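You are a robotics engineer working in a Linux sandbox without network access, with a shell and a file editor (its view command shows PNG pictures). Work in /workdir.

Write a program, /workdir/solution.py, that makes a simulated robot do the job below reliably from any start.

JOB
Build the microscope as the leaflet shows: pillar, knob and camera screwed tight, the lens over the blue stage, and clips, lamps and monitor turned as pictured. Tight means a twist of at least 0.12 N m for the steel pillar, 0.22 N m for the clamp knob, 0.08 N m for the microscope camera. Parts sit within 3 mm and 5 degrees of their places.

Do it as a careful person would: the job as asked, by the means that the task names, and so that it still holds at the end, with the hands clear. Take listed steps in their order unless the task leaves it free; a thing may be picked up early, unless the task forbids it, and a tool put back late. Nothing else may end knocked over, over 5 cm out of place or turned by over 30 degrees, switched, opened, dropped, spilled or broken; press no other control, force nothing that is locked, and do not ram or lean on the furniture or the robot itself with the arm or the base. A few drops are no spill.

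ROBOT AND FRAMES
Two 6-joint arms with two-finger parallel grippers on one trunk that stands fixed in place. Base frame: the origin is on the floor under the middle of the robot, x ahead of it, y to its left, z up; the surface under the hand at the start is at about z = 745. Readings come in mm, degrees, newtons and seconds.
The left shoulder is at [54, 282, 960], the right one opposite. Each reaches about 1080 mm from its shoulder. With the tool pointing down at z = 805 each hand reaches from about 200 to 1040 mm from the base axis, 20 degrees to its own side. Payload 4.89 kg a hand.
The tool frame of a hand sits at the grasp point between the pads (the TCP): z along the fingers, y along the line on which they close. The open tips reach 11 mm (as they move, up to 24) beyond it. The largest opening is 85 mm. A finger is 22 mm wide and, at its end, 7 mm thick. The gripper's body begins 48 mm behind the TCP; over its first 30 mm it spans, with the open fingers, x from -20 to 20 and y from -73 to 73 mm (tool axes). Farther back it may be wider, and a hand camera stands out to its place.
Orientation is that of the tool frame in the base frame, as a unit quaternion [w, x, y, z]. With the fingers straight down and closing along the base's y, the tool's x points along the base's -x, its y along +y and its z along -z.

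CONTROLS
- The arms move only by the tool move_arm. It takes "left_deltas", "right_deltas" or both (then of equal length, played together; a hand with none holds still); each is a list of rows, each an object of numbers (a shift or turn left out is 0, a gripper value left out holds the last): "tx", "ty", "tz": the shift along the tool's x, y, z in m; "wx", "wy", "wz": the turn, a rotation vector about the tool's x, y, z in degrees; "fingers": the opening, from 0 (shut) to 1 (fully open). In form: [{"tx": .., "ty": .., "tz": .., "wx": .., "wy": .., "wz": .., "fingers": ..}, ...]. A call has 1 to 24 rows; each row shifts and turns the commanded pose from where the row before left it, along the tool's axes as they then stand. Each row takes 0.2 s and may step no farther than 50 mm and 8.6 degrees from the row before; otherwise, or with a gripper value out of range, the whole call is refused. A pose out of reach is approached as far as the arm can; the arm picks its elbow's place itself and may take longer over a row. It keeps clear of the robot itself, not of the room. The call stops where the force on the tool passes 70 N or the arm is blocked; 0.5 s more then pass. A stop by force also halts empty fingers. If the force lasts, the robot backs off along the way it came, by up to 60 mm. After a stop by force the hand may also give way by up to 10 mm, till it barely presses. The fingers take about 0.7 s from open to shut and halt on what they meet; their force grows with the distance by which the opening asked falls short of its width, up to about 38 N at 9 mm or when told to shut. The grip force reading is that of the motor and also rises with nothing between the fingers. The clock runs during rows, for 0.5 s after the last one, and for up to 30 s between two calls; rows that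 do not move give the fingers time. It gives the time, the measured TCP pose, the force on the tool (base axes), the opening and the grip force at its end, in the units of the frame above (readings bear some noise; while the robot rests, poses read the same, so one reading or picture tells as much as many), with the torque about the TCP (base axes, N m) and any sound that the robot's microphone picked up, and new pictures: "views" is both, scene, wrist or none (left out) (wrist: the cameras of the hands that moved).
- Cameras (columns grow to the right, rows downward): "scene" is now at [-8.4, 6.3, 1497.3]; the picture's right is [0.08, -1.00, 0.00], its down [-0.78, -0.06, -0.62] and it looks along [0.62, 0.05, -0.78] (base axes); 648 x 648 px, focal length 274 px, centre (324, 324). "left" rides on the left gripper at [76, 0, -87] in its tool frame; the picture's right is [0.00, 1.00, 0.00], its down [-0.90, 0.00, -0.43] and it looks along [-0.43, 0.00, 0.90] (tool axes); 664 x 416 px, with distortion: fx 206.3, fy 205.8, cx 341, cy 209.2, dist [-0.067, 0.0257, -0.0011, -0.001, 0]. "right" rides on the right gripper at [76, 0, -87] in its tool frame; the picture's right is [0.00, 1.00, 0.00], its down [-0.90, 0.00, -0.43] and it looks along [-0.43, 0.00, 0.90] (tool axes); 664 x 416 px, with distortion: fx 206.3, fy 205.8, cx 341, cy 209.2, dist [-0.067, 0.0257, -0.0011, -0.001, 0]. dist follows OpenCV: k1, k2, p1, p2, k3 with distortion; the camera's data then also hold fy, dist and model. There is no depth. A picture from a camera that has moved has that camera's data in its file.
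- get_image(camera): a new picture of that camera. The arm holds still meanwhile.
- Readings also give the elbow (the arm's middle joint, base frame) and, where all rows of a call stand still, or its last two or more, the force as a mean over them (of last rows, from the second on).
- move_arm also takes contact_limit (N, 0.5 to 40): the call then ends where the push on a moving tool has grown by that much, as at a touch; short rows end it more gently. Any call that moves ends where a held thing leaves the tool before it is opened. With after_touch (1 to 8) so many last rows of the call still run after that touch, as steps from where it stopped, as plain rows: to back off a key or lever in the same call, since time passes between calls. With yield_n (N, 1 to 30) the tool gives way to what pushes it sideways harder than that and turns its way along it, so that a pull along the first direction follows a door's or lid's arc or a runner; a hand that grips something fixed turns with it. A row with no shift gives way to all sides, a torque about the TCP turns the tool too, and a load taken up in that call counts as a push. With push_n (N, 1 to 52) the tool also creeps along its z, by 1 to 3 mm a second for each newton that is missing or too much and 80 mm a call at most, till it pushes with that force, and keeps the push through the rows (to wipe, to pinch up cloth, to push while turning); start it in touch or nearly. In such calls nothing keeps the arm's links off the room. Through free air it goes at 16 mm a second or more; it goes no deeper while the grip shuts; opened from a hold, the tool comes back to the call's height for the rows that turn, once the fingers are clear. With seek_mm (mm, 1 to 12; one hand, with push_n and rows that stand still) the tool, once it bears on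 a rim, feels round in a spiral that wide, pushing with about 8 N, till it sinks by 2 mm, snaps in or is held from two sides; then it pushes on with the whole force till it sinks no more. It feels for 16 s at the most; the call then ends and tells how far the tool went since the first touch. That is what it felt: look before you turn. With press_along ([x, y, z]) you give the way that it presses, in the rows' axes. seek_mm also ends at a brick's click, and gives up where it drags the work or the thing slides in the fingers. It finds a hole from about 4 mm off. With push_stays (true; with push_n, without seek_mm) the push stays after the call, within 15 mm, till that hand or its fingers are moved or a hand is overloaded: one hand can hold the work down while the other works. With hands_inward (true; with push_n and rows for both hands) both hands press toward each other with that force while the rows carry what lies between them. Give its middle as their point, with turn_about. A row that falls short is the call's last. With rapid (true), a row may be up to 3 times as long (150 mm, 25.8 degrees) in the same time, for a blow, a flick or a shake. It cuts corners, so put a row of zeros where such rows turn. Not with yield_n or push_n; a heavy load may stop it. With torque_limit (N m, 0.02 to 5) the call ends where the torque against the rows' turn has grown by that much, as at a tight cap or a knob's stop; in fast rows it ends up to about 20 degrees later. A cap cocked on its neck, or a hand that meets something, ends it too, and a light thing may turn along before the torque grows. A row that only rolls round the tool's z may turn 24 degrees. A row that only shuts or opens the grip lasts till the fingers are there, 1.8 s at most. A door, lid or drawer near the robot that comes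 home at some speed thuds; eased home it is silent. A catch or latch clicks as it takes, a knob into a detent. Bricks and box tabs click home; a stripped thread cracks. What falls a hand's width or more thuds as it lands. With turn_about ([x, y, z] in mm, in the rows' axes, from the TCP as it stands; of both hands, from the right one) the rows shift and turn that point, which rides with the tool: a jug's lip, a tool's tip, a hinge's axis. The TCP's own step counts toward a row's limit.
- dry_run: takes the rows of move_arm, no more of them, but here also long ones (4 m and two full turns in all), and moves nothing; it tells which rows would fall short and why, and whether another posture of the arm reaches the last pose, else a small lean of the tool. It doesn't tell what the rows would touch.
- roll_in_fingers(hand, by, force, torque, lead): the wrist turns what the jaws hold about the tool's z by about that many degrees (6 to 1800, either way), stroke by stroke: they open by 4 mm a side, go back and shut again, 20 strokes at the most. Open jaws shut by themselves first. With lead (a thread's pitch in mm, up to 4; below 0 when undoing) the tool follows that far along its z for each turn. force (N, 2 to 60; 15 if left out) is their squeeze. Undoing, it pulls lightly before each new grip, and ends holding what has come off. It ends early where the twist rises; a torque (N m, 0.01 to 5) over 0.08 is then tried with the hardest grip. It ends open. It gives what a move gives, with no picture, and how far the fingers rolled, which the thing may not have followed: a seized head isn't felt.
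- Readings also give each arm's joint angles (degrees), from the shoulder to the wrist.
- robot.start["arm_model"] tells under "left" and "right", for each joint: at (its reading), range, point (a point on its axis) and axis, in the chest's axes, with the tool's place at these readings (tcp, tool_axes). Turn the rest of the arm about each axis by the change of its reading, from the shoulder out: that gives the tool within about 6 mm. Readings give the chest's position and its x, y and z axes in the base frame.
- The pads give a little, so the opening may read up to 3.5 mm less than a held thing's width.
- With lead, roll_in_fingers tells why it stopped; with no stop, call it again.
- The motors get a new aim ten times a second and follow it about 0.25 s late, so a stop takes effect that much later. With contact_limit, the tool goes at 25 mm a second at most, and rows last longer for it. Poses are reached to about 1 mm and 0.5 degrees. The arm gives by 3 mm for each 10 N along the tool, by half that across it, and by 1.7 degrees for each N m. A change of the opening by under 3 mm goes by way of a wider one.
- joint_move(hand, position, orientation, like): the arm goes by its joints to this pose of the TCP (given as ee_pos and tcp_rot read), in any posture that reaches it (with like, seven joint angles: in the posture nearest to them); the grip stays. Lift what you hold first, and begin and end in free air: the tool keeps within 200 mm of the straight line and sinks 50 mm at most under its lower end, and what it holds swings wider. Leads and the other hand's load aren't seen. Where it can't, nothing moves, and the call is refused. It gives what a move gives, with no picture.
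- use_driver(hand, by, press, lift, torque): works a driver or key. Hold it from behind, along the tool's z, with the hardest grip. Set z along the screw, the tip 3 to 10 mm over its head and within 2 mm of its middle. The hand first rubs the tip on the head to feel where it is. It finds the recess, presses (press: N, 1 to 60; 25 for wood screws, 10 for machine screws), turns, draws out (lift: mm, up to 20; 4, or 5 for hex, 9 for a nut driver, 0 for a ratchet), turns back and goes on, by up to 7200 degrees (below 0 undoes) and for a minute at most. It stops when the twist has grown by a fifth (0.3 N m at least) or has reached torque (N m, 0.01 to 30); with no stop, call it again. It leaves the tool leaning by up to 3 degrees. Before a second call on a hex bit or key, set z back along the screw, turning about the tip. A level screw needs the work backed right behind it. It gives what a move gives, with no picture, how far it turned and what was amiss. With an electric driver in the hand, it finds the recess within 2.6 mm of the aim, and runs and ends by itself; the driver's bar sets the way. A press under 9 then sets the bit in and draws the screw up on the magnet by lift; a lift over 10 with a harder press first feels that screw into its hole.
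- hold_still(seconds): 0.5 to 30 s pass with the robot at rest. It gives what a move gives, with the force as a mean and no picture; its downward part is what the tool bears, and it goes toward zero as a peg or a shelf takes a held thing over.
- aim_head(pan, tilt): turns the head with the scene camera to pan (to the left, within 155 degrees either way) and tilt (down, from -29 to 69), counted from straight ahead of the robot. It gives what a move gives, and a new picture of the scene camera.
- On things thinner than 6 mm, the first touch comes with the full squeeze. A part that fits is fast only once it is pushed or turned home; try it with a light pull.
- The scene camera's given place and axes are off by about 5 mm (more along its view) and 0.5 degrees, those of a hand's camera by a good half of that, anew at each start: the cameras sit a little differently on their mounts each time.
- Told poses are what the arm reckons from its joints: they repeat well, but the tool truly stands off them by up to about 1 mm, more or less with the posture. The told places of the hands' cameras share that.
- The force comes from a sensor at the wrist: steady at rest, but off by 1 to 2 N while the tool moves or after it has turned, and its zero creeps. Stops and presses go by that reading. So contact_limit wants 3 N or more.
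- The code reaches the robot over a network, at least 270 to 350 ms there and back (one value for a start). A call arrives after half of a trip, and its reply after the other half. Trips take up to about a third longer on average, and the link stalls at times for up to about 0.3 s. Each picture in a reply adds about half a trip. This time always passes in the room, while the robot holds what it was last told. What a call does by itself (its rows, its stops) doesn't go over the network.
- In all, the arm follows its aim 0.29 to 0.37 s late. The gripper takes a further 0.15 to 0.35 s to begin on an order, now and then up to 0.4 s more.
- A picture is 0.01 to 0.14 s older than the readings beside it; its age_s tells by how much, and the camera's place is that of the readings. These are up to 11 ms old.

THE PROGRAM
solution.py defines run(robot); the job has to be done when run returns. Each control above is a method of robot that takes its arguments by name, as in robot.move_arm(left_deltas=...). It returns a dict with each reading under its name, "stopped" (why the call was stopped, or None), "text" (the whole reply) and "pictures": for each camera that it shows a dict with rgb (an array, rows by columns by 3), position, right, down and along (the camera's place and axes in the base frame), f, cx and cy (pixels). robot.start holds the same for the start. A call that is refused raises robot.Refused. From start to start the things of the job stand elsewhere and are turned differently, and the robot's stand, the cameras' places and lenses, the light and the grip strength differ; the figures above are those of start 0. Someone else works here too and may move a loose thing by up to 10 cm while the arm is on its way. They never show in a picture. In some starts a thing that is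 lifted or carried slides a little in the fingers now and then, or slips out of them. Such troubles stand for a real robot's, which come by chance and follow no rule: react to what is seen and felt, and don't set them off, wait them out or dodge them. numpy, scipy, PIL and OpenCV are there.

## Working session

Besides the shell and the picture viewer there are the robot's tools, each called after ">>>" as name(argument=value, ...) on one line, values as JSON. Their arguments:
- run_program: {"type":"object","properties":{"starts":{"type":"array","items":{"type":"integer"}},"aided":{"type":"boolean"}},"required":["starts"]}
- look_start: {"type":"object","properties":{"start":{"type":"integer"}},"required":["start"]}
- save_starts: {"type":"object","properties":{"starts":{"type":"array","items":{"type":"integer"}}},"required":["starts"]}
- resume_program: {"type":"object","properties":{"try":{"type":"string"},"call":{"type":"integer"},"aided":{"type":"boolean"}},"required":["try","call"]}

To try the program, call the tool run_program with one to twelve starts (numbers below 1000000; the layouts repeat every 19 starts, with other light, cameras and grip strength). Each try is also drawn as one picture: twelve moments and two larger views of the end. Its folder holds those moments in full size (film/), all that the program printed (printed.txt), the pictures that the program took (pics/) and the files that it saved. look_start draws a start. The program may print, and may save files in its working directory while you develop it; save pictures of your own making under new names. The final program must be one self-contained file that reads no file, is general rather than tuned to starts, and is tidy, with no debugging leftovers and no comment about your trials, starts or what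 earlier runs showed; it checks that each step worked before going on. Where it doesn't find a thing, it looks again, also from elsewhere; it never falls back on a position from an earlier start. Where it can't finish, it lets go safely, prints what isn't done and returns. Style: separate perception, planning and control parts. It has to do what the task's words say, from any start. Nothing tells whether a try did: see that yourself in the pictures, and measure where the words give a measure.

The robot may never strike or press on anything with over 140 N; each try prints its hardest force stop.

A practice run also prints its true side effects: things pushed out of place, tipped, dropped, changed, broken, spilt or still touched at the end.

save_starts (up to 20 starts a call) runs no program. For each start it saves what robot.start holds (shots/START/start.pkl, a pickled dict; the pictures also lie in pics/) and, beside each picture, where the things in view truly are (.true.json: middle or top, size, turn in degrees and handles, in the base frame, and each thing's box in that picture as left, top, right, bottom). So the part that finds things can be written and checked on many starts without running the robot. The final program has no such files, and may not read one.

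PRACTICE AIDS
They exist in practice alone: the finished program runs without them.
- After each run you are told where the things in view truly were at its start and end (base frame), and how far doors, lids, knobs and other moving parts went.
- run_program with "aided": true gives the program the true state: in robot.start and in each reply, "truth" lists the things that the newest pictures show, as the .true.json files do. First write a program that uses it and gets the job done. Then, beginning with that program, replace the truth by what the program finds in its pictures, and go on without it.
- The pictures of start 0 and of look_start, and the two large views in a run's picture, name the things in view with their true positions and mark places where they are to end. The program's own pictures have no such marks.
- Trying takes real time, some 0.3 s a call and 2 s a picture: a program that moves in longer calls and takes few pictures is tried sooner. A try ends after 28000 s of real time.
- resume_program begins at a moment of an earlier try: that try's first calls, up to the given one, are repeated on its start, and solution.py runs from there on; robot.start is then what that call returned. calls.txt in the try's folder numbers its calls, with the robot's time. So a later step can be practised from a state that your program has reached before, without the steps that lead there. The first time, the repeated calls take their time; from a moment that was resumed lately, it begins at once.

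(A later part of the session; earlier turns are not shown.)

>>> run_program(starts=[144,203,210,211,212,213,214,215,216,217], aided=true)

```text
start 144: the program ran to its end; ended at 4215 s after 1538 calls; force stops 0; side effects: none; picture: runs/037_start144/film.png
truly, at the start (base frame, mm): microscope base middle [540.0, -24.0, 764.0], turned -106.0 degrees; stage plate middle [440.0, 345.0, 766.0], turned -95.0 degrees; stage clip middle [585.0, 118.0, 754.0], turned -19.0 degrees; spot lamp middle [334.0, 366.0, 753.0], turned -2.0 degrees; stage clip middle [392.0, 133.0, 754.0], turned 122.0 degrees; spot lamp middle [534.0, 332.0, 763.0], turned -123.0 degrees; spacer sleeve middle [761.0, -301.0, 759.0], turned -91.0 degrees; focus arm middle [515.0, -333.0, 775.0], turned -91.0 degrees; brass washer middle [430.0, 240.0, 764.0], turned -95.0 degrees; zoom lens middle [764.0, -412.0, 766.0], turned -111.0 degrees; small monitor middle [637.0, 281.0, 814.0], turned -95.0 degrees; steel pillar middle [660.0, -206.0, 828.0], turned -91.0 degrees; clamp knob middle [353.0, -276.0, 754.0], turned 58.0 degrees; microscope camera middle [630.0, -280.0, 778.0], turned -161.0 degrees; parts board middle [560.0, -289.0, 756.0], turned -91.0 degrees; peg board middle [527.0, 281.0, 759.0], turned -95.0 degrees
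truly, at the end (base frame, mm): microscope base middle [539.0, -23.0, 764.0], turned -105.0 degrees; stage plate middle [516.0, -17.0, 767.0], turned -141.0 degrees; stage clip middle [506.0, -53.0, 773.0], turned 76.0 degrees; spot lamp middle [543.0, -80.0, 803.0], turned 114.0 degrees; stage clip middle [526.0, 20.0, 773.0], turned -105.0 degrees; spot lamp middle [572.0, 24.0, 803.0], turned -141.0 degrees; spacer sleeve middle [613.0, -43.0, 817.0], turned -35.0 degrees; focus arm middle [555.0, -58.0, 882.0], turned -105.0 degrees; brass washer middle [613.0, -43.0, 903.0], turned -119.0 degrees; zoom lens middle [517.0, -17.0, 870.0], turned -26.0 degrees; small monitor middle [593.0, -118.0, 935.0], turned -106.0 degrees; clamp knob middle [613.0, -43.0, 914.0], turned 50.0 degrees; microscope camera middle [517.0, -17.0, 935.0], turned -162.0 degrees; peg board middle [527.0, 281.0, 759.0], turned -95.0 degrees; parts board middle [560.0, -289.0, 756.0], turned -91.0 degrees
The steel pillar is tight at 0.20 N m.
The clamp knob is tight at 0.37 N m.
The microscope camera is tight at 0.13 N m.
END calls 1539 pictures 273 real 3207 cpu 249 mem 296

start 203: the program ran to its end; ended at 3004 s after 1081 calls; force stops 0; side effects: none; picture: runs/037_start203/film.png
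truly, at the start (base frame, mm): microscope base middle [531.0, 15.0, 764.0], turned 112.0 degrees; stage plate middle [480.0, 339.0, 766.0], turned -97.0 degrees; stage clip middle [554.0, 391.0, 764.0], turned 54.0 degrees; spot lamp middle [701.0, 68.0, 753.0], turned -9.0 degrees; stage clip middle [625.0, 197.0, 764.0], turned -57.0 degrees; spot lamp middle [733.0, 299.0, 755.0], turned 114.0 degrees; spacer sleeve middle [697.0, -42.0, 790.0], turned -45.0 degrees; focus arm middle [532.0, -377.0, 775.0], turned -16.0 degrees; brass washer middle [468.0, 234.0, 764.0], turned -97.0 degrees; zoom lens middle [406.0, -216.0, 791.0], turned 55.0 degrees; small monitor middle [676.0, 270.0, 814.0], turned -97.0 degrees; steel pillar middle [697.0, -205.0, 828.0], turned -87.0 degrees; clamp knob middle [693.0, -307.0, 764.0], turned 15.0 degrees; microscope camera middle [790.0, -379.0, 767.0], turned 89.0 degrees; peg board middle [566.0, 273.0, 759.0], turned -97.0 degrees; parts board middle [604.0, -295.0, 756.0], turned -87.0 degrees
truly, at the end (base frame, mm): microscope base middle [530.0, 15.0, 764.0], turned 112.0 degrees; stage plate middle [553.0, 24.0, 767.0], turned -127.0 degrees; stage clip middle [539.0, 59.0, 773.0], turned -68.0 degrees; spot lamp middle [534.0, -42.0, 803.0], turned 71.0 degrees; stage clip middle [567.0, -11.0, 773.0], turned 112.0 degrees; spot lamp middle [493.0, 58.0, 803.0], turned -31.0 degrees; spacer sleeve middle [460.0, -13.0, 817.0], turned -98.0 degrees; focus arm middle [497.0, 35.0, 881.0], turned 111.0 degrees; brass washer middle [459.0, -13.0, 903.0], turned -59.0 degrees; zoom lens middle [553.0, 24.0, 870.0], turned 113.0 degrees; small monitor middle [431.0, 61.0, 935.0], turned 111.0 degrees; clamp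 knob middle [460.0, -13.0, 914.0], turned 1.0 degrees; microscope camera middle [553.0, 24.0, 934.0], turned -23.0 degrees; peg board middle [566.0, 273.0, 759.0], turned -97.0 degrees; parts board middle [604.0, -295.0, 756.0], turned -87.0 degrees
The steel pillar is tight at 0.20 N m.
The clamp knob is tight at 0.37 N m.
The microscope camera is tight at 0.16 N m.
END calls 1082 pictures 199 real 2496 cpu 229 mem 295

start 210: the program ran to its end; ended at 4094 s after 1368 calls; force stops 0; side effects: none; picture: runs/037_start210/film.png
truly, at the start (base frame, mm): microscope base middle [595.0, 34.0, 764.0], turned -95.0 degrees; stage plate middle [520.0, 320.0, 766.0], turned -90.0 degrees; stage clip middle [730.0, 435.0, 754.0], turned -136.0 degrees; spot lamp middle [584.0, 398.0, 758.0], turned -145.0 degrees; stage clip middle [441.0, 238.0, 754.0], turned -166.0 degrees; spot lamp middle [789.0, 247.0, 753.0], turned -76.0 degrees; spacer sleeve middle [533.0, -121.0, 790.0], turned 18.0 degrees; focus arm middle [510.0, -361.0, 775.0], turned -69.0 degrees; brass washer middle [520.0, 215.0, 764.0], turned -90.0 degrees; zoom lens middle [765.0, -323.0, 766.0], turned 91.0 degrees; small monitor middle [722.0, 275.0, 814.0], turned -90.0 degrees; steel pillar middle [671.0, -223.0, 828.0], turned -93.0 degrees; clamp knob middle [448.0, 112.0, 754.0], turned 167.0 degrees; microscope camera middle [623.0, -128.0, 768.0], turned -116.0 degrees; peg board middle [613.0, 265.0, 759.0], turned -90.0 degrees; parts board middle [569.0, -303.0, 756.0], turned -93.0 degrees
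truly, at the end (base frame, mm): microscope base middle [595.0, 34.0, 764.0], turned -95.0 degrees; stage plate middle [572.0, 36.0, 767.0], turned -113.0 degrees; stage clip middle [568.0, -2.0, 773.0], turned 86.0 degrees; spot lamp middle [557.0, -259.0, 763.0], turned -91.0 degrees; stage clip middle [574.0, 73.0, 773.0], turned -95.0 degrees; spot lamp middle [619.0, 86.0, 803.0], turned -133.0 degrees; spacer sleeve middle [671.0, 27.0, 817.0], turned 30.0 degrees; focus arm middle [616.0, 1.0, 882.0], turned -95.0 degrees; brass washer middle [671.0, 27.0, 903.0], turned -96.0 degrees; zoom lens middle [572.0, 36.0, 870.0], turned 102.0 degrees; small monitor middle [749.0, -52.0, 753.0], turned -76.0 degrees; clamp knob middle [671.0, 27.0, 914.0], turned 141.0 degrees; microscope camera middle [571.0, 36.0, 934.0], turned -126.0 degrees; parts board middle [569.0, -303.0, 756.0], turned -93.0 degrees; peg board middle [613.0, 265.0, 759.0], turned -90.0 degrees
The steel pillar is tight at 0.20 N m.
The clamp knob is tight at 0.37 N m.
The microscope camera is tight at 0.14 N m.
Not done: the spot lamp is not in its place.
END calls 1369 pictures 275 real 3496 cpu 583 mem 295

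start 211: the program ran to its end; ended at 2823 s after 973 calls; force stops 0; side effects: none; picture: runs/037_start211/film.png
truly, at the start (base frame, mm): microscope base middle [531.0, 68.0, 764.0], turned -77.0 degrees; stage plate middle [461.0, 371.0, 766.0], turned -92.0 degrees; stage clip middle [609.0, 495.0, 754.0], turned -41.0 degrees; spot lamp middle [541.0, 287.0, 763.0], turned 72.0 degrees; stage clip middle [449.0, 212.0, 764.0], turned 21.0 degrees; spot lamp middle [366.0, 242.0, 753.0], turned -2.0 degrees; spacer sleeve middle [714.0, 102.0, 790.0], turned 167.0 degrees; focus arm middle [516.0, -318.0, 775.0], turned -72.0 degrees; brass washer middle [458.0, 266.0, 764.0], turned -92.0 degrees; zoom lens middle [538.0, -108.0, 801.0], turned -120.0 degrees; small monitor middle [662.0, 320.0, 814.0], turned -92.0 degrees; steel pillar middle [659.0, -126.0, 828.0], turned -91.0 degrees; clamp knob middle [748.0, -247.0, 754.0], turned -106.0 degrees; microscope camera middle [379.0, -144.0, 768.0], turned 83.0 degrees; peg board middle [552.0, 313.0, 759.0], turned -92.0 degrees; parts board middle [559.0, -209.0, 756.0], turned -91.0 degrees
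truly, at the end (base frame, mm): microscope base middle [531.0, 68.0, 764.0], turned -77.0 degrees; stage plate middle [507.0, 63.0, 767.0], turned -131.0 degrees; stage clip middle [499.0, 99.0, 773.0], turned -77.0 degrees; spot lamp middle [537.0, 125.0, 803.0], turned -114.0 degrees; stage clip middle [516.0, 27.0, 773.0], turned 102.0 degrees; spot lamp middle [562.0, 20.0, 803.0], turned 140.0 degrees; spacer sleeve middle [605.0, 85.0, 817.0], turned 156.0 degrees; focus arm middle [561.0, 44.0, 882.0], turned -77.0 degrees; brass washer middle [605.0, 85.0, 903.0], turned -109.0 degrees; zoom lens middle [508.0, 63.0, 870.0], turned -133.0 degrees; small monitor middle [622.0, 9.0, 935.0], turned -77.0 degrees; clamp knob middle [605.0, 85.0, 914.0], turned -111.0 degrees; microscope camera middle [508.0, 63.0, 935.0], turned 0.0 degrees; parts board middle [559.0, -209.0, 756.0], turned -91.0 degrees; peg board middle [552.0, 313.0, 759.0], turned -92.0 degrees
The steel pillar is tight at 0.20 N m.
The clamp knob is tight at 0.37 N m.
The microscope camera is tight at 0.18 N m.
END calls 974 pictures 185 real 2341 cpu 251 mem 305

start 212: the program ran to its end; ended at 2588 s after 879 calls; force stops 0; side effects: none; picture: runs/037_start212/film.png
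truly, at the start (base frame, mm): microscope base middle [592.0, 87.0, 764.0], turned -92.0 degrees; stage plate middle [470.0, 420.0, 766.0], turned -90.0 degrees; stage clip middle [759.0, 329.0, 754.0], turned -46.0 degrees; spot lamp middle [365.0, 326.0, 753.0], turned -5.0 degrees; stage clip middle [474.0, 222.0, 754.0], turned -83.0 degrees; spot lamp middle [576.0, 533.0, 753.0], turned 143.0 degrees; spacer sleeve middle [416.0, -99.0, 800.0], turned -129.0 degrees; focus arm middle [404.0, -262.0, 775.0], turned -71.0 degrees; brass washer middle [470.0, 315.0, 764.0], turned -90.0 degrees; zoom lens middle [770.0, -336.0, 791.0], turned -62.0 degrees; small monitor middle [672.0, 375.0, 814.0], turned -90.0 degrees; steel pillar middle [629.0, -132.0, 828.0], turned -90.0 degrees; clamp knob middle [447.0, 7.0, 754.0], turned 16.0 degrees; microscope camera middle [545.0, -296.0, 778.0], turned -178.0 degrees; peg board middle [563.0, 365.0, 759.0], turned -90.0 degrees; parts board middle [532.0, -217.0, 756.0], turned -90.0 degrees
truly, at the end (base frame, mm): microscope base middle [592.0, 87.0, 764.0], turned -92.0 degrees; stage plate middle [568.0, 88.0, 767.0], turned -135.0 degrees; stage clip middle [566.0, 51.0, 773.0], turned 88.0 degrees; spot lamp middle [612.0, 140.0, 803.0], turned -129.0 degrees; stage clip middle [569.0, 126.0, 773.0], turned -92.0 degrees; spot lamp middle [609.0, 33.0, 803.0], turned 126.0 degrees; spacer sleeve middle [667.0, 84.0, 817.0], turned -130.0 degrees; focus arm middle [615.0, 56.0, 881.0], turned -92.0 degrees; brass washer middle [668.0, 84.0, 903.0], turned -119.0 degrees; zoom lens middle [568.0, 88.0, 870.0], turned -48.0 degrees; small monitor middle [665.0, 7.0, 935.0], turned -93.0 degrees; clamp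 knob middle [667.0, 84.0, 914.0], turned -78.0 degrees; microscope camera middle [568.0, 88.0, 934.0], turned -166.0 degrees; parts board middle [532.0, -217.0, 756.0], turned -90.0 degrees; peg board middle [562.0, 365.0, 759.0], turned -90.0 degrees
The steel pillar is tight at 0.20 N m.
The clamp knob is tight at 0.37 N m.
The microscope camera is tight at 0.17 N m.
END calls 880 pictures 162 real 2154 cpu 188 mem 305

start 213: the program ran to its end; ended at 2891 s after 1000 calls; force stops 0; side effects: none; picture: runs/037_start213/film.png
truly, at the start (base frame, mm): microscope base middle [412.0, 32.0, 764.0], turned -61.0 degrees; stage plate middle [346.0, 370.0, 766.0], turned -87.0 degrees; stage clip middle [698.0, 339.0, 754.0], turned 157.0 degrees; spot lamp middle [394.0, 205.0, 759.0], turned -76.0 degrees; stage clip middle [431.0, 414.0, 764.0], turned -83.0 degrees; spot lamp middle [499.0, 233.0, 763.0], turned -174.0 degrees; spacer sleeve middle [627.0, 26.0, 790.0], turned -116.0 degrees; focus arm middle [505.0, -458.0, 765.0], turned -22.0 degrees; brass washer middle [350.0, 265.0, 764.0], turned -87.0 degrees; zoom lens middle [581.0, -263.0, 801.0], turned -56.0 degrees; small monitor middle [549.0, 334.0, 814.0], turned -87.0 degrees; steel pillar middle [560.0, -140.0, 828.0], turned -90.0 degrees; clamp knob middle [296.0, -213.0, 754.0], turned 41.0 degrees; microscope camera middle [624.0, -134.0, 769.0], turned -134.0 degrees; parts board middle [463.0, -225.0, 756.0], turned -90.0 degrees; microscope leaflet middle [777.0, 33.0, 878.0], turned -90.0 degrees
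truly, at the end (base frame, mm): microscope base middle [412.0, 32.0, 764.0], turned -61.0 degrees; stage plate middle [391.0, 20.0, 767.0], turned -135.0 degrees; stage clip middle [373.0, 53.0, 773.0], turned -61.0 degrees; spot lamp middle [455.0, -6.0, 803.0], turned 158.0 degrees; stage clip middle [410.0, -12.0, 773.0], turned 120.0 degrees; spot lamp middle [402.0, 88.0, 803.0], turned -98.0 degrees; spacer sleeve middle [478.0, 69.0, 817.0], turned -111.0 degrees; focus arm middle [448.0, 17.0, 881.0], turned -61.0 degrees; brass washer middle [479.0, 69.0, 903.0], turned -109.0 degrees; zoom lens middle [391.0, 21.0, 870.0], turned 18.0 degrees; small monitor middle [516.0, 1.0, 935.0], turned -60.0 degrees; clamp knob middle [478.0, 69.0, 914.0], turned 27.0 degrees; microscope camera middle [391.0, 20.0, 935.0], turned -132.0 degrees; peg board middle [441.0, 319.0, 759.0], turned -87.0 degrees; parts board middle [462.0, -225.0, 756.0], turned -90.0 degrees
The steel pillar is tight at 0.20 N m.
The clamp knob is tight at 0.37 N m.
The microscope camera is tight at 0.17 N m.
END calls 1001 pictures 185 real 2457 cpu 202 mem 295

start 214: the program ran to its end; ended at 2819 s after 996 calls; force stops 0; side effects: none; picture: runs/037_start214/film.png
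truly, at the start (base frame, mm): microscope base middle [516.0, -29.0, 764.0], turned -97.0 degrees; stage plate middle [450.0, 270.0, 766.0], turned -94.0 degrees; stage clip middle [661.0, 308.0, 764.0], turned 173.0 degrees; spot lamp middle [734.0, 153.0, 753.0], turned -159.0 degrees; stage clip middle [432.0, 110.0, 764.0], turned 3.0 degrees; spot lamp middle [697.0, 241.0, 760.0], turned 88.0 degrees; spacer sleeve middle [662.0, 45.0, 790.0], turned 180.0 degrees; focus arm middle [470.0, -441.0, 775.0], turned -117.0 degrees; brass washer middle [444.0, 165.0, 764.0], turned -94.0 degrees; zoom lens middle [692.0, -145.0, 791.0], turned -118.0 degrees; small monitor middle [649.0, 212.0, 814.0], turned -94.0 degrees; steel pillar middle [660.0, -240.0, 828.0], turned -90.0 degrees; clamp knob middle [404.0, -221.0, 754.0], turned -5.0 degrees; microscope camera middle [743.0, -297.0, 768.0], turned 101.0 degrees; peg board middle [539.0, 209.0, 759.0], turned -94.0 degrees; parts board middle [563.0, -325.0, 756.0], turned -90.0 degrees
truly, at the end (base frame, mm): microscope base middle [516.0, -30.0, 764.0], turned -97.0 degrees; stage plate middle [493.0, -27.0, 767.0], turned -134.0 degrees; stage clip middle [488.0, -64.0, 773.0], turned 82.0 degrees; spot lamp middle [527.0, -86.0, 803.0], turned 122.0 degrees; stage clip middle [497.0, 10.0, 773.0], turned -97.0 degrees; spot lamp middle [542.0, 21.0, 803.0], turned -134.0 degrees; spacer sleeve middle [592.0, -39.0, 817.0], turned -128.0 degrees; focus arm middle [536.0, -63.0, 881.0], turned -97.0 degrees; brass washer middle [592.0, -39.0, 903.0], turned -106.0 degrees; zoom lens middle [493.0, -26.0, 870.0], turned -116.0 degrees; small monitor middle [581.0, -117.0, 935.0], turned -98.0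 degrees; clamp knob middle [591.0, -39.0, 914.0], turned -18.0 degrees; microscope camera middle [493.0, -26.0, 934.0], turned 96.0 degrees; parts board middle [563.0, -325.0, 756.0], turned -90.0 degrees; peg board middle [539.0, 209.0, 759.0], turned -94.0 degrees
The steel pillar is tight at 0.20 N m.
The clamp knob is tight at 0.37 N m.
The microscope camera is tight at 0.17 N m.
END calls 997 pictures 178 real 2382 cpu 219 mem 296

start 215: the program ran to its end; ended at 3029 s after 1046 calls; force stops 0; side effects: none; picture: runs/037_start215/film.png
truly, at the start (base frame, mm): microscope base middle [371.0, -36.0, 764.0], turned 98.0 degrees; stage plate middle [331.0, 360.0, 766.0], turned -98.0 degrees; stage clip middle [355.0, 243.0, 764.0], turned 86.0 degrees; spot lamp middle [577.0, 275.0, 759.0], turned 80.0 degrees; stage clip middle [470.0, 102.0, 754.0], turned -178.0 degrees; spot lamp middle [565.0, 318.0, 759.0], turned 35.0 degrees; spacer sleeve middle [291.0, -314.0, 800.0], turned 16.0 degrees; focus arm middle [321.0, -416.0, 775.0], turned -167.0 degrees; brass washer middle [317.0, 256.0, 764.0], turned -98.0 degrees; zoom lens middle [522.0, -291.0, 801.0], turned -18.0 degrees; small monitor middle [525.0, 288.0, 814.0], turned -98.0 degrees; steel pillar middle [485.0, -222.0, 828.0], turned -80.0 degrees; clamp knob middle [557.0, 20.0, 754.0], turned -23.0 degrees; microscope camera middle [439.0, -356.0, 778.0], turned -172.0 degrees; microscope leaflet middle [710.0, -72.0, 878.0], turned -94.0 degrees; peg board middle [416.0, 293.0, 759.0], turned -98.0 degrees
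truly, at the end (base frame, mm): microscope base middle [371.0, -36.0, 764.0], turned 98.0 degrees; stage plate middle [395.0, -32.0, 767.0], turned -145.0 degrees; stage clip middle [389.0, 5.0, 773.0], turned -83.0 degrees; spot lamp middle [345.0, 15.0, 803.0], turned -43.0 degrees; stage clip middle [400.0, -70.0, 773.0], turned 99.0 degrees; spot lamp middle [360.0, -91.0, 803.0], turned 61.0 degrees; spacer sleeve middle [296.0, -46.0, 817.0], turned 55.0 degrees; focus arm middle [343.0, -9.0, 882.0], turned 98.0 degrees; brass washer middle [296.0, -46.0, 903.0], turned -136.0 degrees; zoom lens middle [395.0, -31.0, 870.0], turned -16.0 degrees; small monitor middle [285.0, 32.0, 935.0], turned 99.0 degrees; clamp knob middle [296.0, -46.0, 914.0], turned -43.0 degrees; microscope camera middle [395.0, -31.0, 935.0], turned -155.0 degrees; parts board middle [405.0, -323.0, 756.0], turned -80.0 degrees; peg board middle [416.0, 293.0, 759.0], turned -98.0 degrees
The steel pillar is tight at 0.20 N m.
The clamp knob is tight at 0.37 N m.
The microscope camera is tight at 0.18 N m.
END calls 1047 pictures 184 real 2400 cpu 203 mem 303

start 216: the program ran to its end; ended at 15796 s after 1621 calls; force stops 0; side effects: none; picture: runs/037_start216/film.png
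truly, at the start (base frame, mm): microscope base middle [522.0, 29.0, 764.0], turned -101.0 degrees; stage plate middle [399.0, 402.0, 766.0], turned -87.0 degrees; stage clip middle [474.0, 264.0, 764.0], turned 1.0 degrees; spot lamp middle [542.0, 394.0, 763.0], turned -77.0 degrees; stage clip middle [499.0, 168.0, 754.0], turned -141.0 degrees; spot lamp middle [288.0, 294.0, 753.0], turned 178.0 degrees; spacer sleeve middle [675.0, -291.0, 760.0], turned 90.0 degrees; focus arm middle [457.0, -251.0, 775.0], turned -167.0 degrees; brass washer middle [405.0, 297.0, 764.0], turned -87.0 degrees; zoom lens middle [665.0, -387.0, 791.0], turned -176.0 degrees; small monitor middle [603.0, 368.0, 814.0], turned -87.0 degrees; steel pillar middle [581.0, -133.0, 828.0], turned -90.0 degrees; clamp knob middle [283.0, -145.0, 754.0], turned 31.0 degrees; microscope camera middle [318.0, 85.0, 768.0], turned 38.0 degrees; parts board middle [484.0, -217.0, 756.0], turned -90.0 degrees; microscope leaflet middle [762.0, 29.0, 878.0], turned -90.0 degrees
truly, at the end (base frame, mm): microscope base middle [523.0, 29.0, 764.0], turned -101.0 degrees; stage plate middle [499.0, 33.0, 767.0], turned -129.0 degrees; stage clip middle [492.0, -4.0, 773.0], turned 80.0 degrees; spot lamp middle [532.0, -27.0, 803.0], turned 113.0 degrees; stage clip middle [506.0, 70.0, 773.0], turned -100.0 degrees; spot lamp middle [552.0, 78.0, 803.0], turned -134.0 degrees; spacer sleeve middle [597.0, 15.0, 817.0], turned 97.0 degrees; focus arm middle [558.0, 61.0, 881.0], turned -170.0 degrees; brass washer middle [597.0, 14.0, 904.0], turned 100.0 degrees; zoom lens middle [665.0, -387.0, 791.0], turned -176.0 degrees; small monitor middle [603.0, 368.0, 814.0], turned -87.0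 degrees; steel pillar middle [597.0, 15.0, 845.0], turned -75.0 degrees; clamp knob middle [597.0, 16.0, 915.0], turned 169.0 degrees; microscope camera middle [318.0, 85.0, 768.0], turned 38.0 degrees; peg board middle [494.0, 352.0, 759.0], turned -87.0 degrees; parts board middle [484.0, -217.0, 756.0], turned -90.0 degrees
The steel pillar is tight at 0.20 N m.
Not done: the clamp knob is not tight.
END calls 1622 pictures 226 real 16645 cpu 270 mem 298

start 217: the program ran to its end; ended at 9098 s after 3000 calls; force stops 6, the hardest at 105 N; side effects: none; picture: runs/037_start217/film.png
truly, at the start (base frame, mm): microscope base middle [585.0, -18.0, 764.0], turned -96.0 degrees; stage plate middle [557.0, 271.0, 766.0], turned -91.0 degrees; stage clip middle [542.0, 89.0, 765.0], turned 179.0 degrees; spot lamp middle [483.0, 329.0, 758.0], turned -153.0 degrees; stage clip middle [883.0, 182.0, 754.0], turned 123.0 degrees; spot lamp middle [656.0, 319.0, 759.0], turned -4.0 degrees; spacer sleeve middle [754.0, -82.0, 790.0], turned -177.0 degrees; focus arm middle [809.0, -432.0, 779.0], turned -145.0 degrees; brass washer middle [555.0, 166.0, 764.0], turned -91.0 degrees; zoom lens middle [488.0, -212.0, 791.0], turned -155.0 degrees; small monitor middle [758.0, 222.0, 814.0], turned -91.0 degrees; steel pillar middle [799.0, -242.0, 828.0], turned -92.0 degrees; clamp knob middle [631.0, -193.0, 760.0], turned -153.0 degrees; microscope camera middle [610.0, -262.0, 778.0], turned 11.0 degrees; parts board middle [699.0, -324.0, 756.0], turned -92.0 degrees; peg board middle [648.0, 214.0, 759.0], turned -91.0 degrees
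truly, at the end (base frame, mm): microscope base middle [585.0, -18.0, 764.0], turned -96.0 degrees; stage plate middle [561.0, -16.0, 767.0], turned -123.0 degrees; stage clip middle [557.0, -53.0, 773.0], turned 84.0 degrees; spot lamp middle [610.0, 33.0, 803.0], turned -133.0 degrees; stage clip middle [565.0, 21.0, 773.0], turned -98.0 degrees; spot lamp middle [598.0, -74.0, 803.0], turned 121.0 degrees; spacer sleeve middle [660.0, -27.0, 817.0], turned -159.0 degrees; focus arm middle [602.0, -42.0, 880.0], turned -106.0 degrees; brass washer middle [555.0, 166.0, 764.0], turned -91.0 degrees; zoom lens middle [488.0, -212.0, 791.0], turned -155.0 degrees; small monitor middle [758.0, 222.0, 814.0], turned -91.0 degrees; steel pillar middle [660.0, -27.0, 845.0], turned -56.0 degrees; clamp knob middle [572.0, -506.0, 754.0], turned 129.0 degrees; microscope camera middle [610.0, -262.0, 778.0], turned 11.0 degrees; peg board middle [648.0, 214.0, 759.0], turned -91.0 degrees; parts board middle [699.0, -324.0, 756.0], turned -92.0 degrees
The steel pillar is tight at 0.20 N m.
Not done: the brass washer is not in its place.
END calls 3001 pictures 606 real 8081 cpu 2217 mem 336
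```

```bash
cd /workdir; for s in 210 216 217; do echo == $s; ls runs/037_start$s | head -20; grep -n '!!' runs/037_start$s/trace.txt | cut -c1-160 | head -50; done
```

```text
== 210
calls.txt
ck
film
film.png
pics
printed.txt
rec
replies.txt
solution.py
trace.txt
13:  71 !! DROP stage plate [559.5  98.4 815. ]
14:  74 !! Mishap: the stage plate slipped out of the fingers.
86: 292 !! Mishap: the spot lamp slid in the fingers.
128: 439 !! The steel pillar is tight at 0.20 N m.
185: 613 !! The clamp knob is tight at 0.37 N m.
195: 650 !! Mishap: the zoom lens slipped out of the fingers.
238: 793 !! The microscope camera is tight at 0.14 N m.
247: 831 !! DROP small monitor [ 669.7  -18.3 1027. ]
248: 834 !! Mishap: the small monitor slipped out of the fingers.
261: 863 !! Mishap: there is no way to take the small monitor.
271: 870 !! Mishap: there is no way to take the small monitor.
279: 877 !! Mishap: there is no way to take the small monitor.
293: 910 !! Mishap: there is no way to take the small monitor.
301: 918 !! Mishap: there is no way to take the small monitor.
309: 926 !! Mishap: there is no way to take the small monitor.
327: 962 !! Mishap: there is no way to take the small monitor.
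340: 984 !! Mishap: there is no way to take the small monitor.
348: 991 !! Mishap: there is no way to take the small monitor.
356: 998 !! Mishap: there is no way to take the small monitor.
370:1033 !! Mishap: there is no way to take the small monitor.
378:1041 !! Mishap: there is no way to take the small monitor.
386:1049 !! Mishap: there is no way to take the small monitor.
405:1090 !! Mishap: there is no way to take the small monitor.
421:1119 !! Mishap: there is no way to take the small monitor.
429:1126 !! Mishap: there is no way to take the small monitor.
437:1133 !! Mishap: there is no way to take the small monitor.
449:1158 !! Mishap: there is no way to take the small monitor.
454:1184 !! Mishap: the small monitor was not where it had been seen.
462:1192 !! Mishap: there is no way to take the small monitor.
470:1200 !! Mishap: there is no way to take the small monitor.
478:1208 !! Mishap: there is no way to take the small monitor.
496:1250 !! Mishap: there is no way to take the small monitor.
504:1258 !! Mishap: there is no way to take the small monitor.
512:1266 !! Mishap: there is no way to take the small monitor.
532:1326 !! Mishap: there is no way to take the small monitor.
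540:1334 !! Mishap: there is no way to take the small monitor.
548:1342 !! Mishap: there is no way to take the small monitor.
562:1365 !! Mishap: there is no way to take the small monitor.
563:1368 !! Not done: the spot lamp is not in its place.
564:1368 !! Not done: the small monitor is not in its place.
565:1368 !! END calls 1369 pictures 275 real 3496 cpu 583 mem 295
== 216
calls.txt
ck
film
film.png
pics
printed.txt
rec
replies.txt
solution.py
trace.txt
95: 345 !! The steel pillar is tight at 0.20 N m.
151: 550 !! DROP clamp knob [592.6  13.7 972.5]
152: 553 !! Mishap: the clamp knob slipped out of the fingers.
175: 627 !! Mishap: the clamp knob did not come tight.
185: 653 !! Mishap: the grip shut on nothing.
198: 679 !! Mishap: the clamp knob did not come tight.
209: 706 !! Mishap: the clamp knob did not come tight.
220: 733 !! Mishap: the clamp knob did not come tight.
230: 760 !! Mishap: the clamp knob did not come tight.
243: 787 !! Mishap: the clamp knob did not come tight.
254: 814 !! Mishap: the clamp knob did not come tight.
265: 841 !! Mishap: the clamp knob did not come tight.
276: 868 !! Mishap: the clamp knob did not come tight.
287: 895 !! Mishap: the clamp knob did not come tight.
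298: 922 !! Mishap: the clamp knob did not come tight.
309: 949 !! Mishap: the clamp knob did not come tight.
319: 975 !! Mishap: the grip shut on nothing.
332:1001 !! Mishap: the clamp knob did not come tight.
343:1028 !! Mishap: the clamp knob did not come tight.
354:1055 !! Mishap: the clamp knob did not come tight.
365:1082 !! Mishap: the clamp knob did not come tight.
376:1109 !! Mishap: the clamp knob did not come tight.
387:1136 !! Mishap: the clamp knob did not come tight.
398:1163 !! Mishap: the clamp knob did not come tight.
409:1190 !! Mishap: the clamp knob did not come tight.
420:1217 !! Mishap: the clamp knob did not come tight.
431:1244 !! Mishap: the clamp knob did not come tight.
442:1271 !! Mishap: the clamp knob did not come tight.
452:1297 !! Mishap: the grip shut on nothing.
465:1323 !! Mishap: the clamp knob did not come tight.
476:1350 !! Mishap: the clamp knob did not come tight.
487:1377 !! Mishap: the clamp knob did not come tight.
498:1404 !! Mishap: the clamp knob did not come tight.
508:1430 !! Mishap: the grip shut on nothing.
519:1456 !! Mishap: the clamp knob did not come tight.
530:1483 !! Mishap: the clamp knob did not come tight.
541:1510 !! Mishap: the clamp knob did not come tight.
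552:1537 !! Mishap: the clamp knob did not come tight.
563:1564 !! Mishap: the clamp knob did not come tight.
574:1591 !! Mishap: the clamp knob did not come tight.
585:1618 !! Mishap: the clamp knob did not come tight.
586:1621 !! Not done: the clamp knob is not tight.
587:1621 !! Not done: the zoom lens is not in its place.
588:1621 !! Not done: the microscope camera is not in its place.
589:1621 !! Not done: the small monitor is not in its place.
590:1621 !! END calls 1622 pictures 226 real 16645 cpu 270 mem 298
== 217
calls.txt
ck
film
film.png
pics
printed.txt
rec
replies.txt
solution.py
trace.txt
53: 162 !! Mishap: the stage clip slid in the fingers.
76: 300 !! Mishap: the stage clip was not where it had been seen.
148: 457 !! Mishap: the stage clip was not where it had been seen.
168: 481 !! Mishap: the stage clip slipped out of the fingers.
215: 661 !! Mishap: the stage clip lies otherwise than it seemed.
234: 799 !! Mishap: the stage clip was not where it had been seen.
272: 953 !! Mishap: the stage clip was not where it had been seen.
367:1250 !! The steel pillar is tight at 0.20 N m.
387:1319 !! Mishap: the focus arm slipped out of the fingers.
395:1352 !! DROP focus arm [618.  -76.8 984.7]
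396:1355 !! Mishap: the focus arm slipped out of the fingers.
440:1405 !! Mishap: there is no way to take the focus arm.
478:1415 !! Mishap: there is no way to take the focus arm.
520:1427 !! Mishap: there is no way to take the focus arm.
558:1467 !! Mishap: there is no way to take the focus arm.
603:1509 !! Mishap: there is no way to take the focus arm.
648:1546 !! Mishap: there is no way to take the focus arm.
691:1578 !! Mishap: there is no way to take the focus arm.
736:1620 !! Mishap: there is no way to take the focus arm.
782:1660 !! Mishap: there is no way to take the focus arm.
834:1720 !! Mishap: there is no way to take the focus arm.
887:1776 !! Mishap: there is no way to take the focus arm.
897:1800 !! Mishap: the spot lamp slipped out of the fingers.
909:1836 !! Mishap: the focus arm was not where it had been seen.
953:1904 !! Mishap: the focus arm was not where it had been seen.
963:1936 !! Mishap: the focus arm was not where it had been seen.
980:1984 !! Mishap: the focus arm was not where it had been seen.
984:1999 !! Mishap: the stage clip was not where it had been seen.
1035:2043 !! Mishap: the focus arm was not where it had been seen.
1046:2071 !! Mishap: the focus arm slid in the fingers.
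1054:2090 !! Mishap: the focus arm was not where it had been seen.
1087:2267 !! Mishap: the spot lamp was not where it had been seen.
1097:2294 !! Mishap: the spot lamp slid in the fingers.
1108:2330 !! Mishap: stopped in row 9 (right hand): the force on the tool passed its limit at 84 N (the readings are from after the stop); the commanded pose is
1111:2337 !! Mishap: stopped in row 9 (right hand): the force on the tool passed its limit at 105 N (the readings are from after the stop); the commanded pose i
1123:2370 !! Mishap: the spot lamp slipped out of the fingers.
1148:2521 !! Mishap: stopped in row 4 (right hand): the force on the tool passed its limit at 78 N (the readings are from after the stop); the commanded pose is
1151:2528 !! Mishap: stopped in row 11 (right hand): the force on the tool passed its limit at 87 N (the readings are from after the stop); the commanded pose i
1156:2537 !! Mishap: stopped in row 5 (right hand): the force on the tool passed its limit at 86 N (the readings are from after the stop); the commanded pose is
1159:2544 !! Mishap: stopped in row 12 (right hand): the force on the tool passed its limit at 91 N (the readings are from after the stop); the commanded pose i
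1185:2672 !! Mishap: the spot lamp was not where it had been seen.
1213:2772 !! Mishap: the stage clip was not where it had been seen.
1274:3000 !! Not done: the brass washer is not in its place.
1275:3000 !! Not done: the clamp knob is not in its place.
1276:3000 !! Not done: the zoom lens is not in its place.
1277:3000 !! Not done: the microscope camera is not in its place.
1278:3000 !! Not done: the small monitor is not in its place.
1279:3000 !! END calls 3001 pictures 606 real 8081 cpu 2217 mem 336
```

```bash
cd /workdir; cat src/l_*.py
```

```text
# ======================================================================================
# The job
# ======================================================================================

ATTEMPTS = 40       # actions spent on one step of the leaflet before it is given up
RETOUCHES = 6       # and on turning a built-in part the right way again
SEAT_SLACK, TILT_SLACK = 2.6, 4.5
MISTURNED = "is not turned as pictured"


def work_order():
    """The leaflet's steps, with a second look at earlier ones wherever the work since may have disturbed them."""
    for count, slot in enumerate(LEAFLET_STEPS):
        if slot.kind is PILLAR:
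            yield from (step for step in LEAFLET_STEPS[:count - 1] if step.slack)
        yield slot
        if slot.kind in (KNOB, CAMERA):
            yield from (step for step in LEAFLET_STEPS if step.kind is FOCUS_ARM)


class Job:
    """Works through the leaflet, and looks at each step's result before it goes on."""

    def __init__(self, robot):
        self.troubles = Mishap, robot.Refused, IndexError, ValueError   # the last two: views with nothing to fit to
        self.lookout = Lookout(robot)
        self.world, self.fitter = self.lookout.world, Fitter(self.lookout)

    def misturn(self, thing):
        """The angle by which a built-in part still has to be turned, if that is more than its slot allows."""
        angle = heading((inverse(thing.pose) @ self.world.seat(thing.slot))[:2, 0])
        return angle if thing.slot.slack and abs(angle) > thing.slot.slack else 0.0

    def sits_well(self, thing, proud=0.0):
        """Whether a part stands upright on its seat, or at most so much above it."""
        off = thing.pose[:3, 3] - self.world.seat(thing.slot)[:3, 3]
        upright = angle_between(thing.pose[:3, 2], Z) < TILT_SLACK + proud
        return upright and max(norm(off[:2]), off[2] - proud) < SEAT_SLACK

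    def fault(self, slot):
        thing = self.world.built_in(slot)
        if thing is None:
            return "is not in its place"
        if slot.kind.thread and not thing.tight:
            return "is not tight"
        return MISTURNED if self.misturn(thing) else None

    def fetch(self, slot):
        """Brings a part for the slot. After repeated mishaps it clears the part's surroundings, or searches anew."""
        for _ in range(2):
            if not self.world.loose(slot.kind):
                self.lookout.survey()
        parts = self.world.loose(slot.kind)
        if not parts:
            raise Impasse(f"no {slot.kind.name} is to be seen")
        thing = max(parts, key=lambda part: (-part.mishaps, part.set_downs, part.score))
        thing.mishaps += 1
        if thing.mishaps % 4:
            self.fitter.bring(thing, slot)
            thing.mishaps = 0
        elif self.fitter.lay_bare(thing):
            thing.mishaps -= 2
        else:
            self.lookout.lose([thing], refuted=[thing])

    def check(self, thing):
        """Looks whether a part sits on its seat; if not, it counts as loose again. Gives the views."""
        kind = thing.kind
        for count in (2, 3):
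            views = self.fitter.inspect(thing, count)
            seen = thing.score > (POSSIBLE / 2 if thing.proven else POSSIBLE)
            if seen and self.sits_well(thing, kind.proud * bool(kind.thread and not thing.tight)):
                thing.proven = True
                return views
        thing.proven = False
        if thing.score > POSSIBLE and thing.tight:
            thing.tight = False
            self.fitter.screw(thing, views, jammed=True)
        elif thing.score > POSSIBLE and len(self.world.carried_by(thing)) == 1:
            thing.slot = None
        else:
            self.lookout.lose(self.world.carried_by(thing), views)
        raise Mishap(f"the {kind.name} was not on its seat")

    def advance(self, slot):
        """Does the next thing that a step of the leaflet needs, and tells whether the step was already done."""
        thing, arm = self.world.built_in(slot), self.lookout.active
        if arm and arm.load:
            arm.load.mishaps += 1
            self.fitter.unload(arm, slot if arm.load.kind is slot.kind and arm.load.mishaps % 5 else None)
        elif thing is None:
            self.fetch(slot)
        else:
            views = self.check(thing)
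            if self.fitter.undone:
                self.restore()
            elif slot.kind.thread and not thing.tight:
                self.fitter.screw(thing, views)
            elif angle := self.misturn(thing):
                lag = np.copysign(slot.slack, angle) * (0.3 + 0.4 * (thing.mishaps % 3))
                thing.mishaps += 1
                self.fitter.swivel(thing, angle + lag, views)
            else:
                thing.mishaps = 0
                return True
        return False

    def recover(self, mishap, slot):
        """Takes the working hand back into free air, and looks for what it has lost."""
        arm, fallen = self.lookout.active, None
        if isinstance(mishap, Slip):
            fallen, arm.load = arm.load, None
            arm.set_fingers(arm.hold.width + 8)
        if arm:
            arm.travel([shift(z=30) @ arm.aimed if arm.haven is None else arm.haven], 8)
        if fallen:
            seat = self.world.seat(slot)
            if fallen.kind is slot.kind and norm((canonical(fallen.kind, fallen.pose) - seat)[:2, 3]) < 4:
                fallen.slot, fallen.pose = slot, frame(fallen.pose[:3, 0], Z, seat[:3, 3] + fallen.kind.proud * Z)
            else:
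                self.lookout.lose([fallen])

    def complete(self, slot, attempts=ATTEMPTS):
        """Works on a step till it is seen to be done, and tells whether it is."""
        trouble = None
        for _ in range(attempts):
            try:
                if trouble:
                    mishap, trouble = trouble, None
                    self.recover(mishap, slot)
                if self.advance(slot):
                    return True
            except self.troubles as mishap:
                print(f"Mishap: {mishap}.")
                trouble = mishap
            if isinstance(trouble, Impasse):
                break
        return False

    def restore(self):
        """Puts back the parts that were turned or taken out of the way, the last one first."""
        slots, self.fitter.undone = self.fitter.undone, []
        for slot in reversed(slots):
            self.complete(slot)

    def true_up(self):
        """Goes over the parts that have to point a certain way, till none of them needs another touch."""
        for _ in range(3):
            swivels = [thing.swivels for thing in self.world.assembly]
            for slot in (slot for slot in LEAFLET_STEPS if slot.slack):
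                self.complete(slot, RETOUCHES)
            if swivels == [thing.swivels for thing in self.world.assembly]:
                break

    def withdraw(self):
        """Sets down what is still in a hand, and takes the hand away from the work."""
        arm = self.lookout.active
        for _ in range(3):
            try:
                if arm and arm.load:
                    self.fitter.unload(arm)
                return self.lookout.use(None)
            except self.troubles as mishap:
                print(f"Mishap: {mishap}.")
                arm.load = None if isinstance(mishap, Slip) else arm.load

    def do(self):
        self.lookout.wake()
        if all(self.complete(slot) or self.fault(slot) == MISTURNED for slot in work_order()):
            self.true_up()
        self.withdraw()
        for slot in LEAFLET_STEPS:
            if self.fault(slot):
                print(f"Not done: the {slot.kind.name} {self.fault(slot)}.")


def run(robot):
    cv2.setNumThreads(1)
    Job(robot).do()
```

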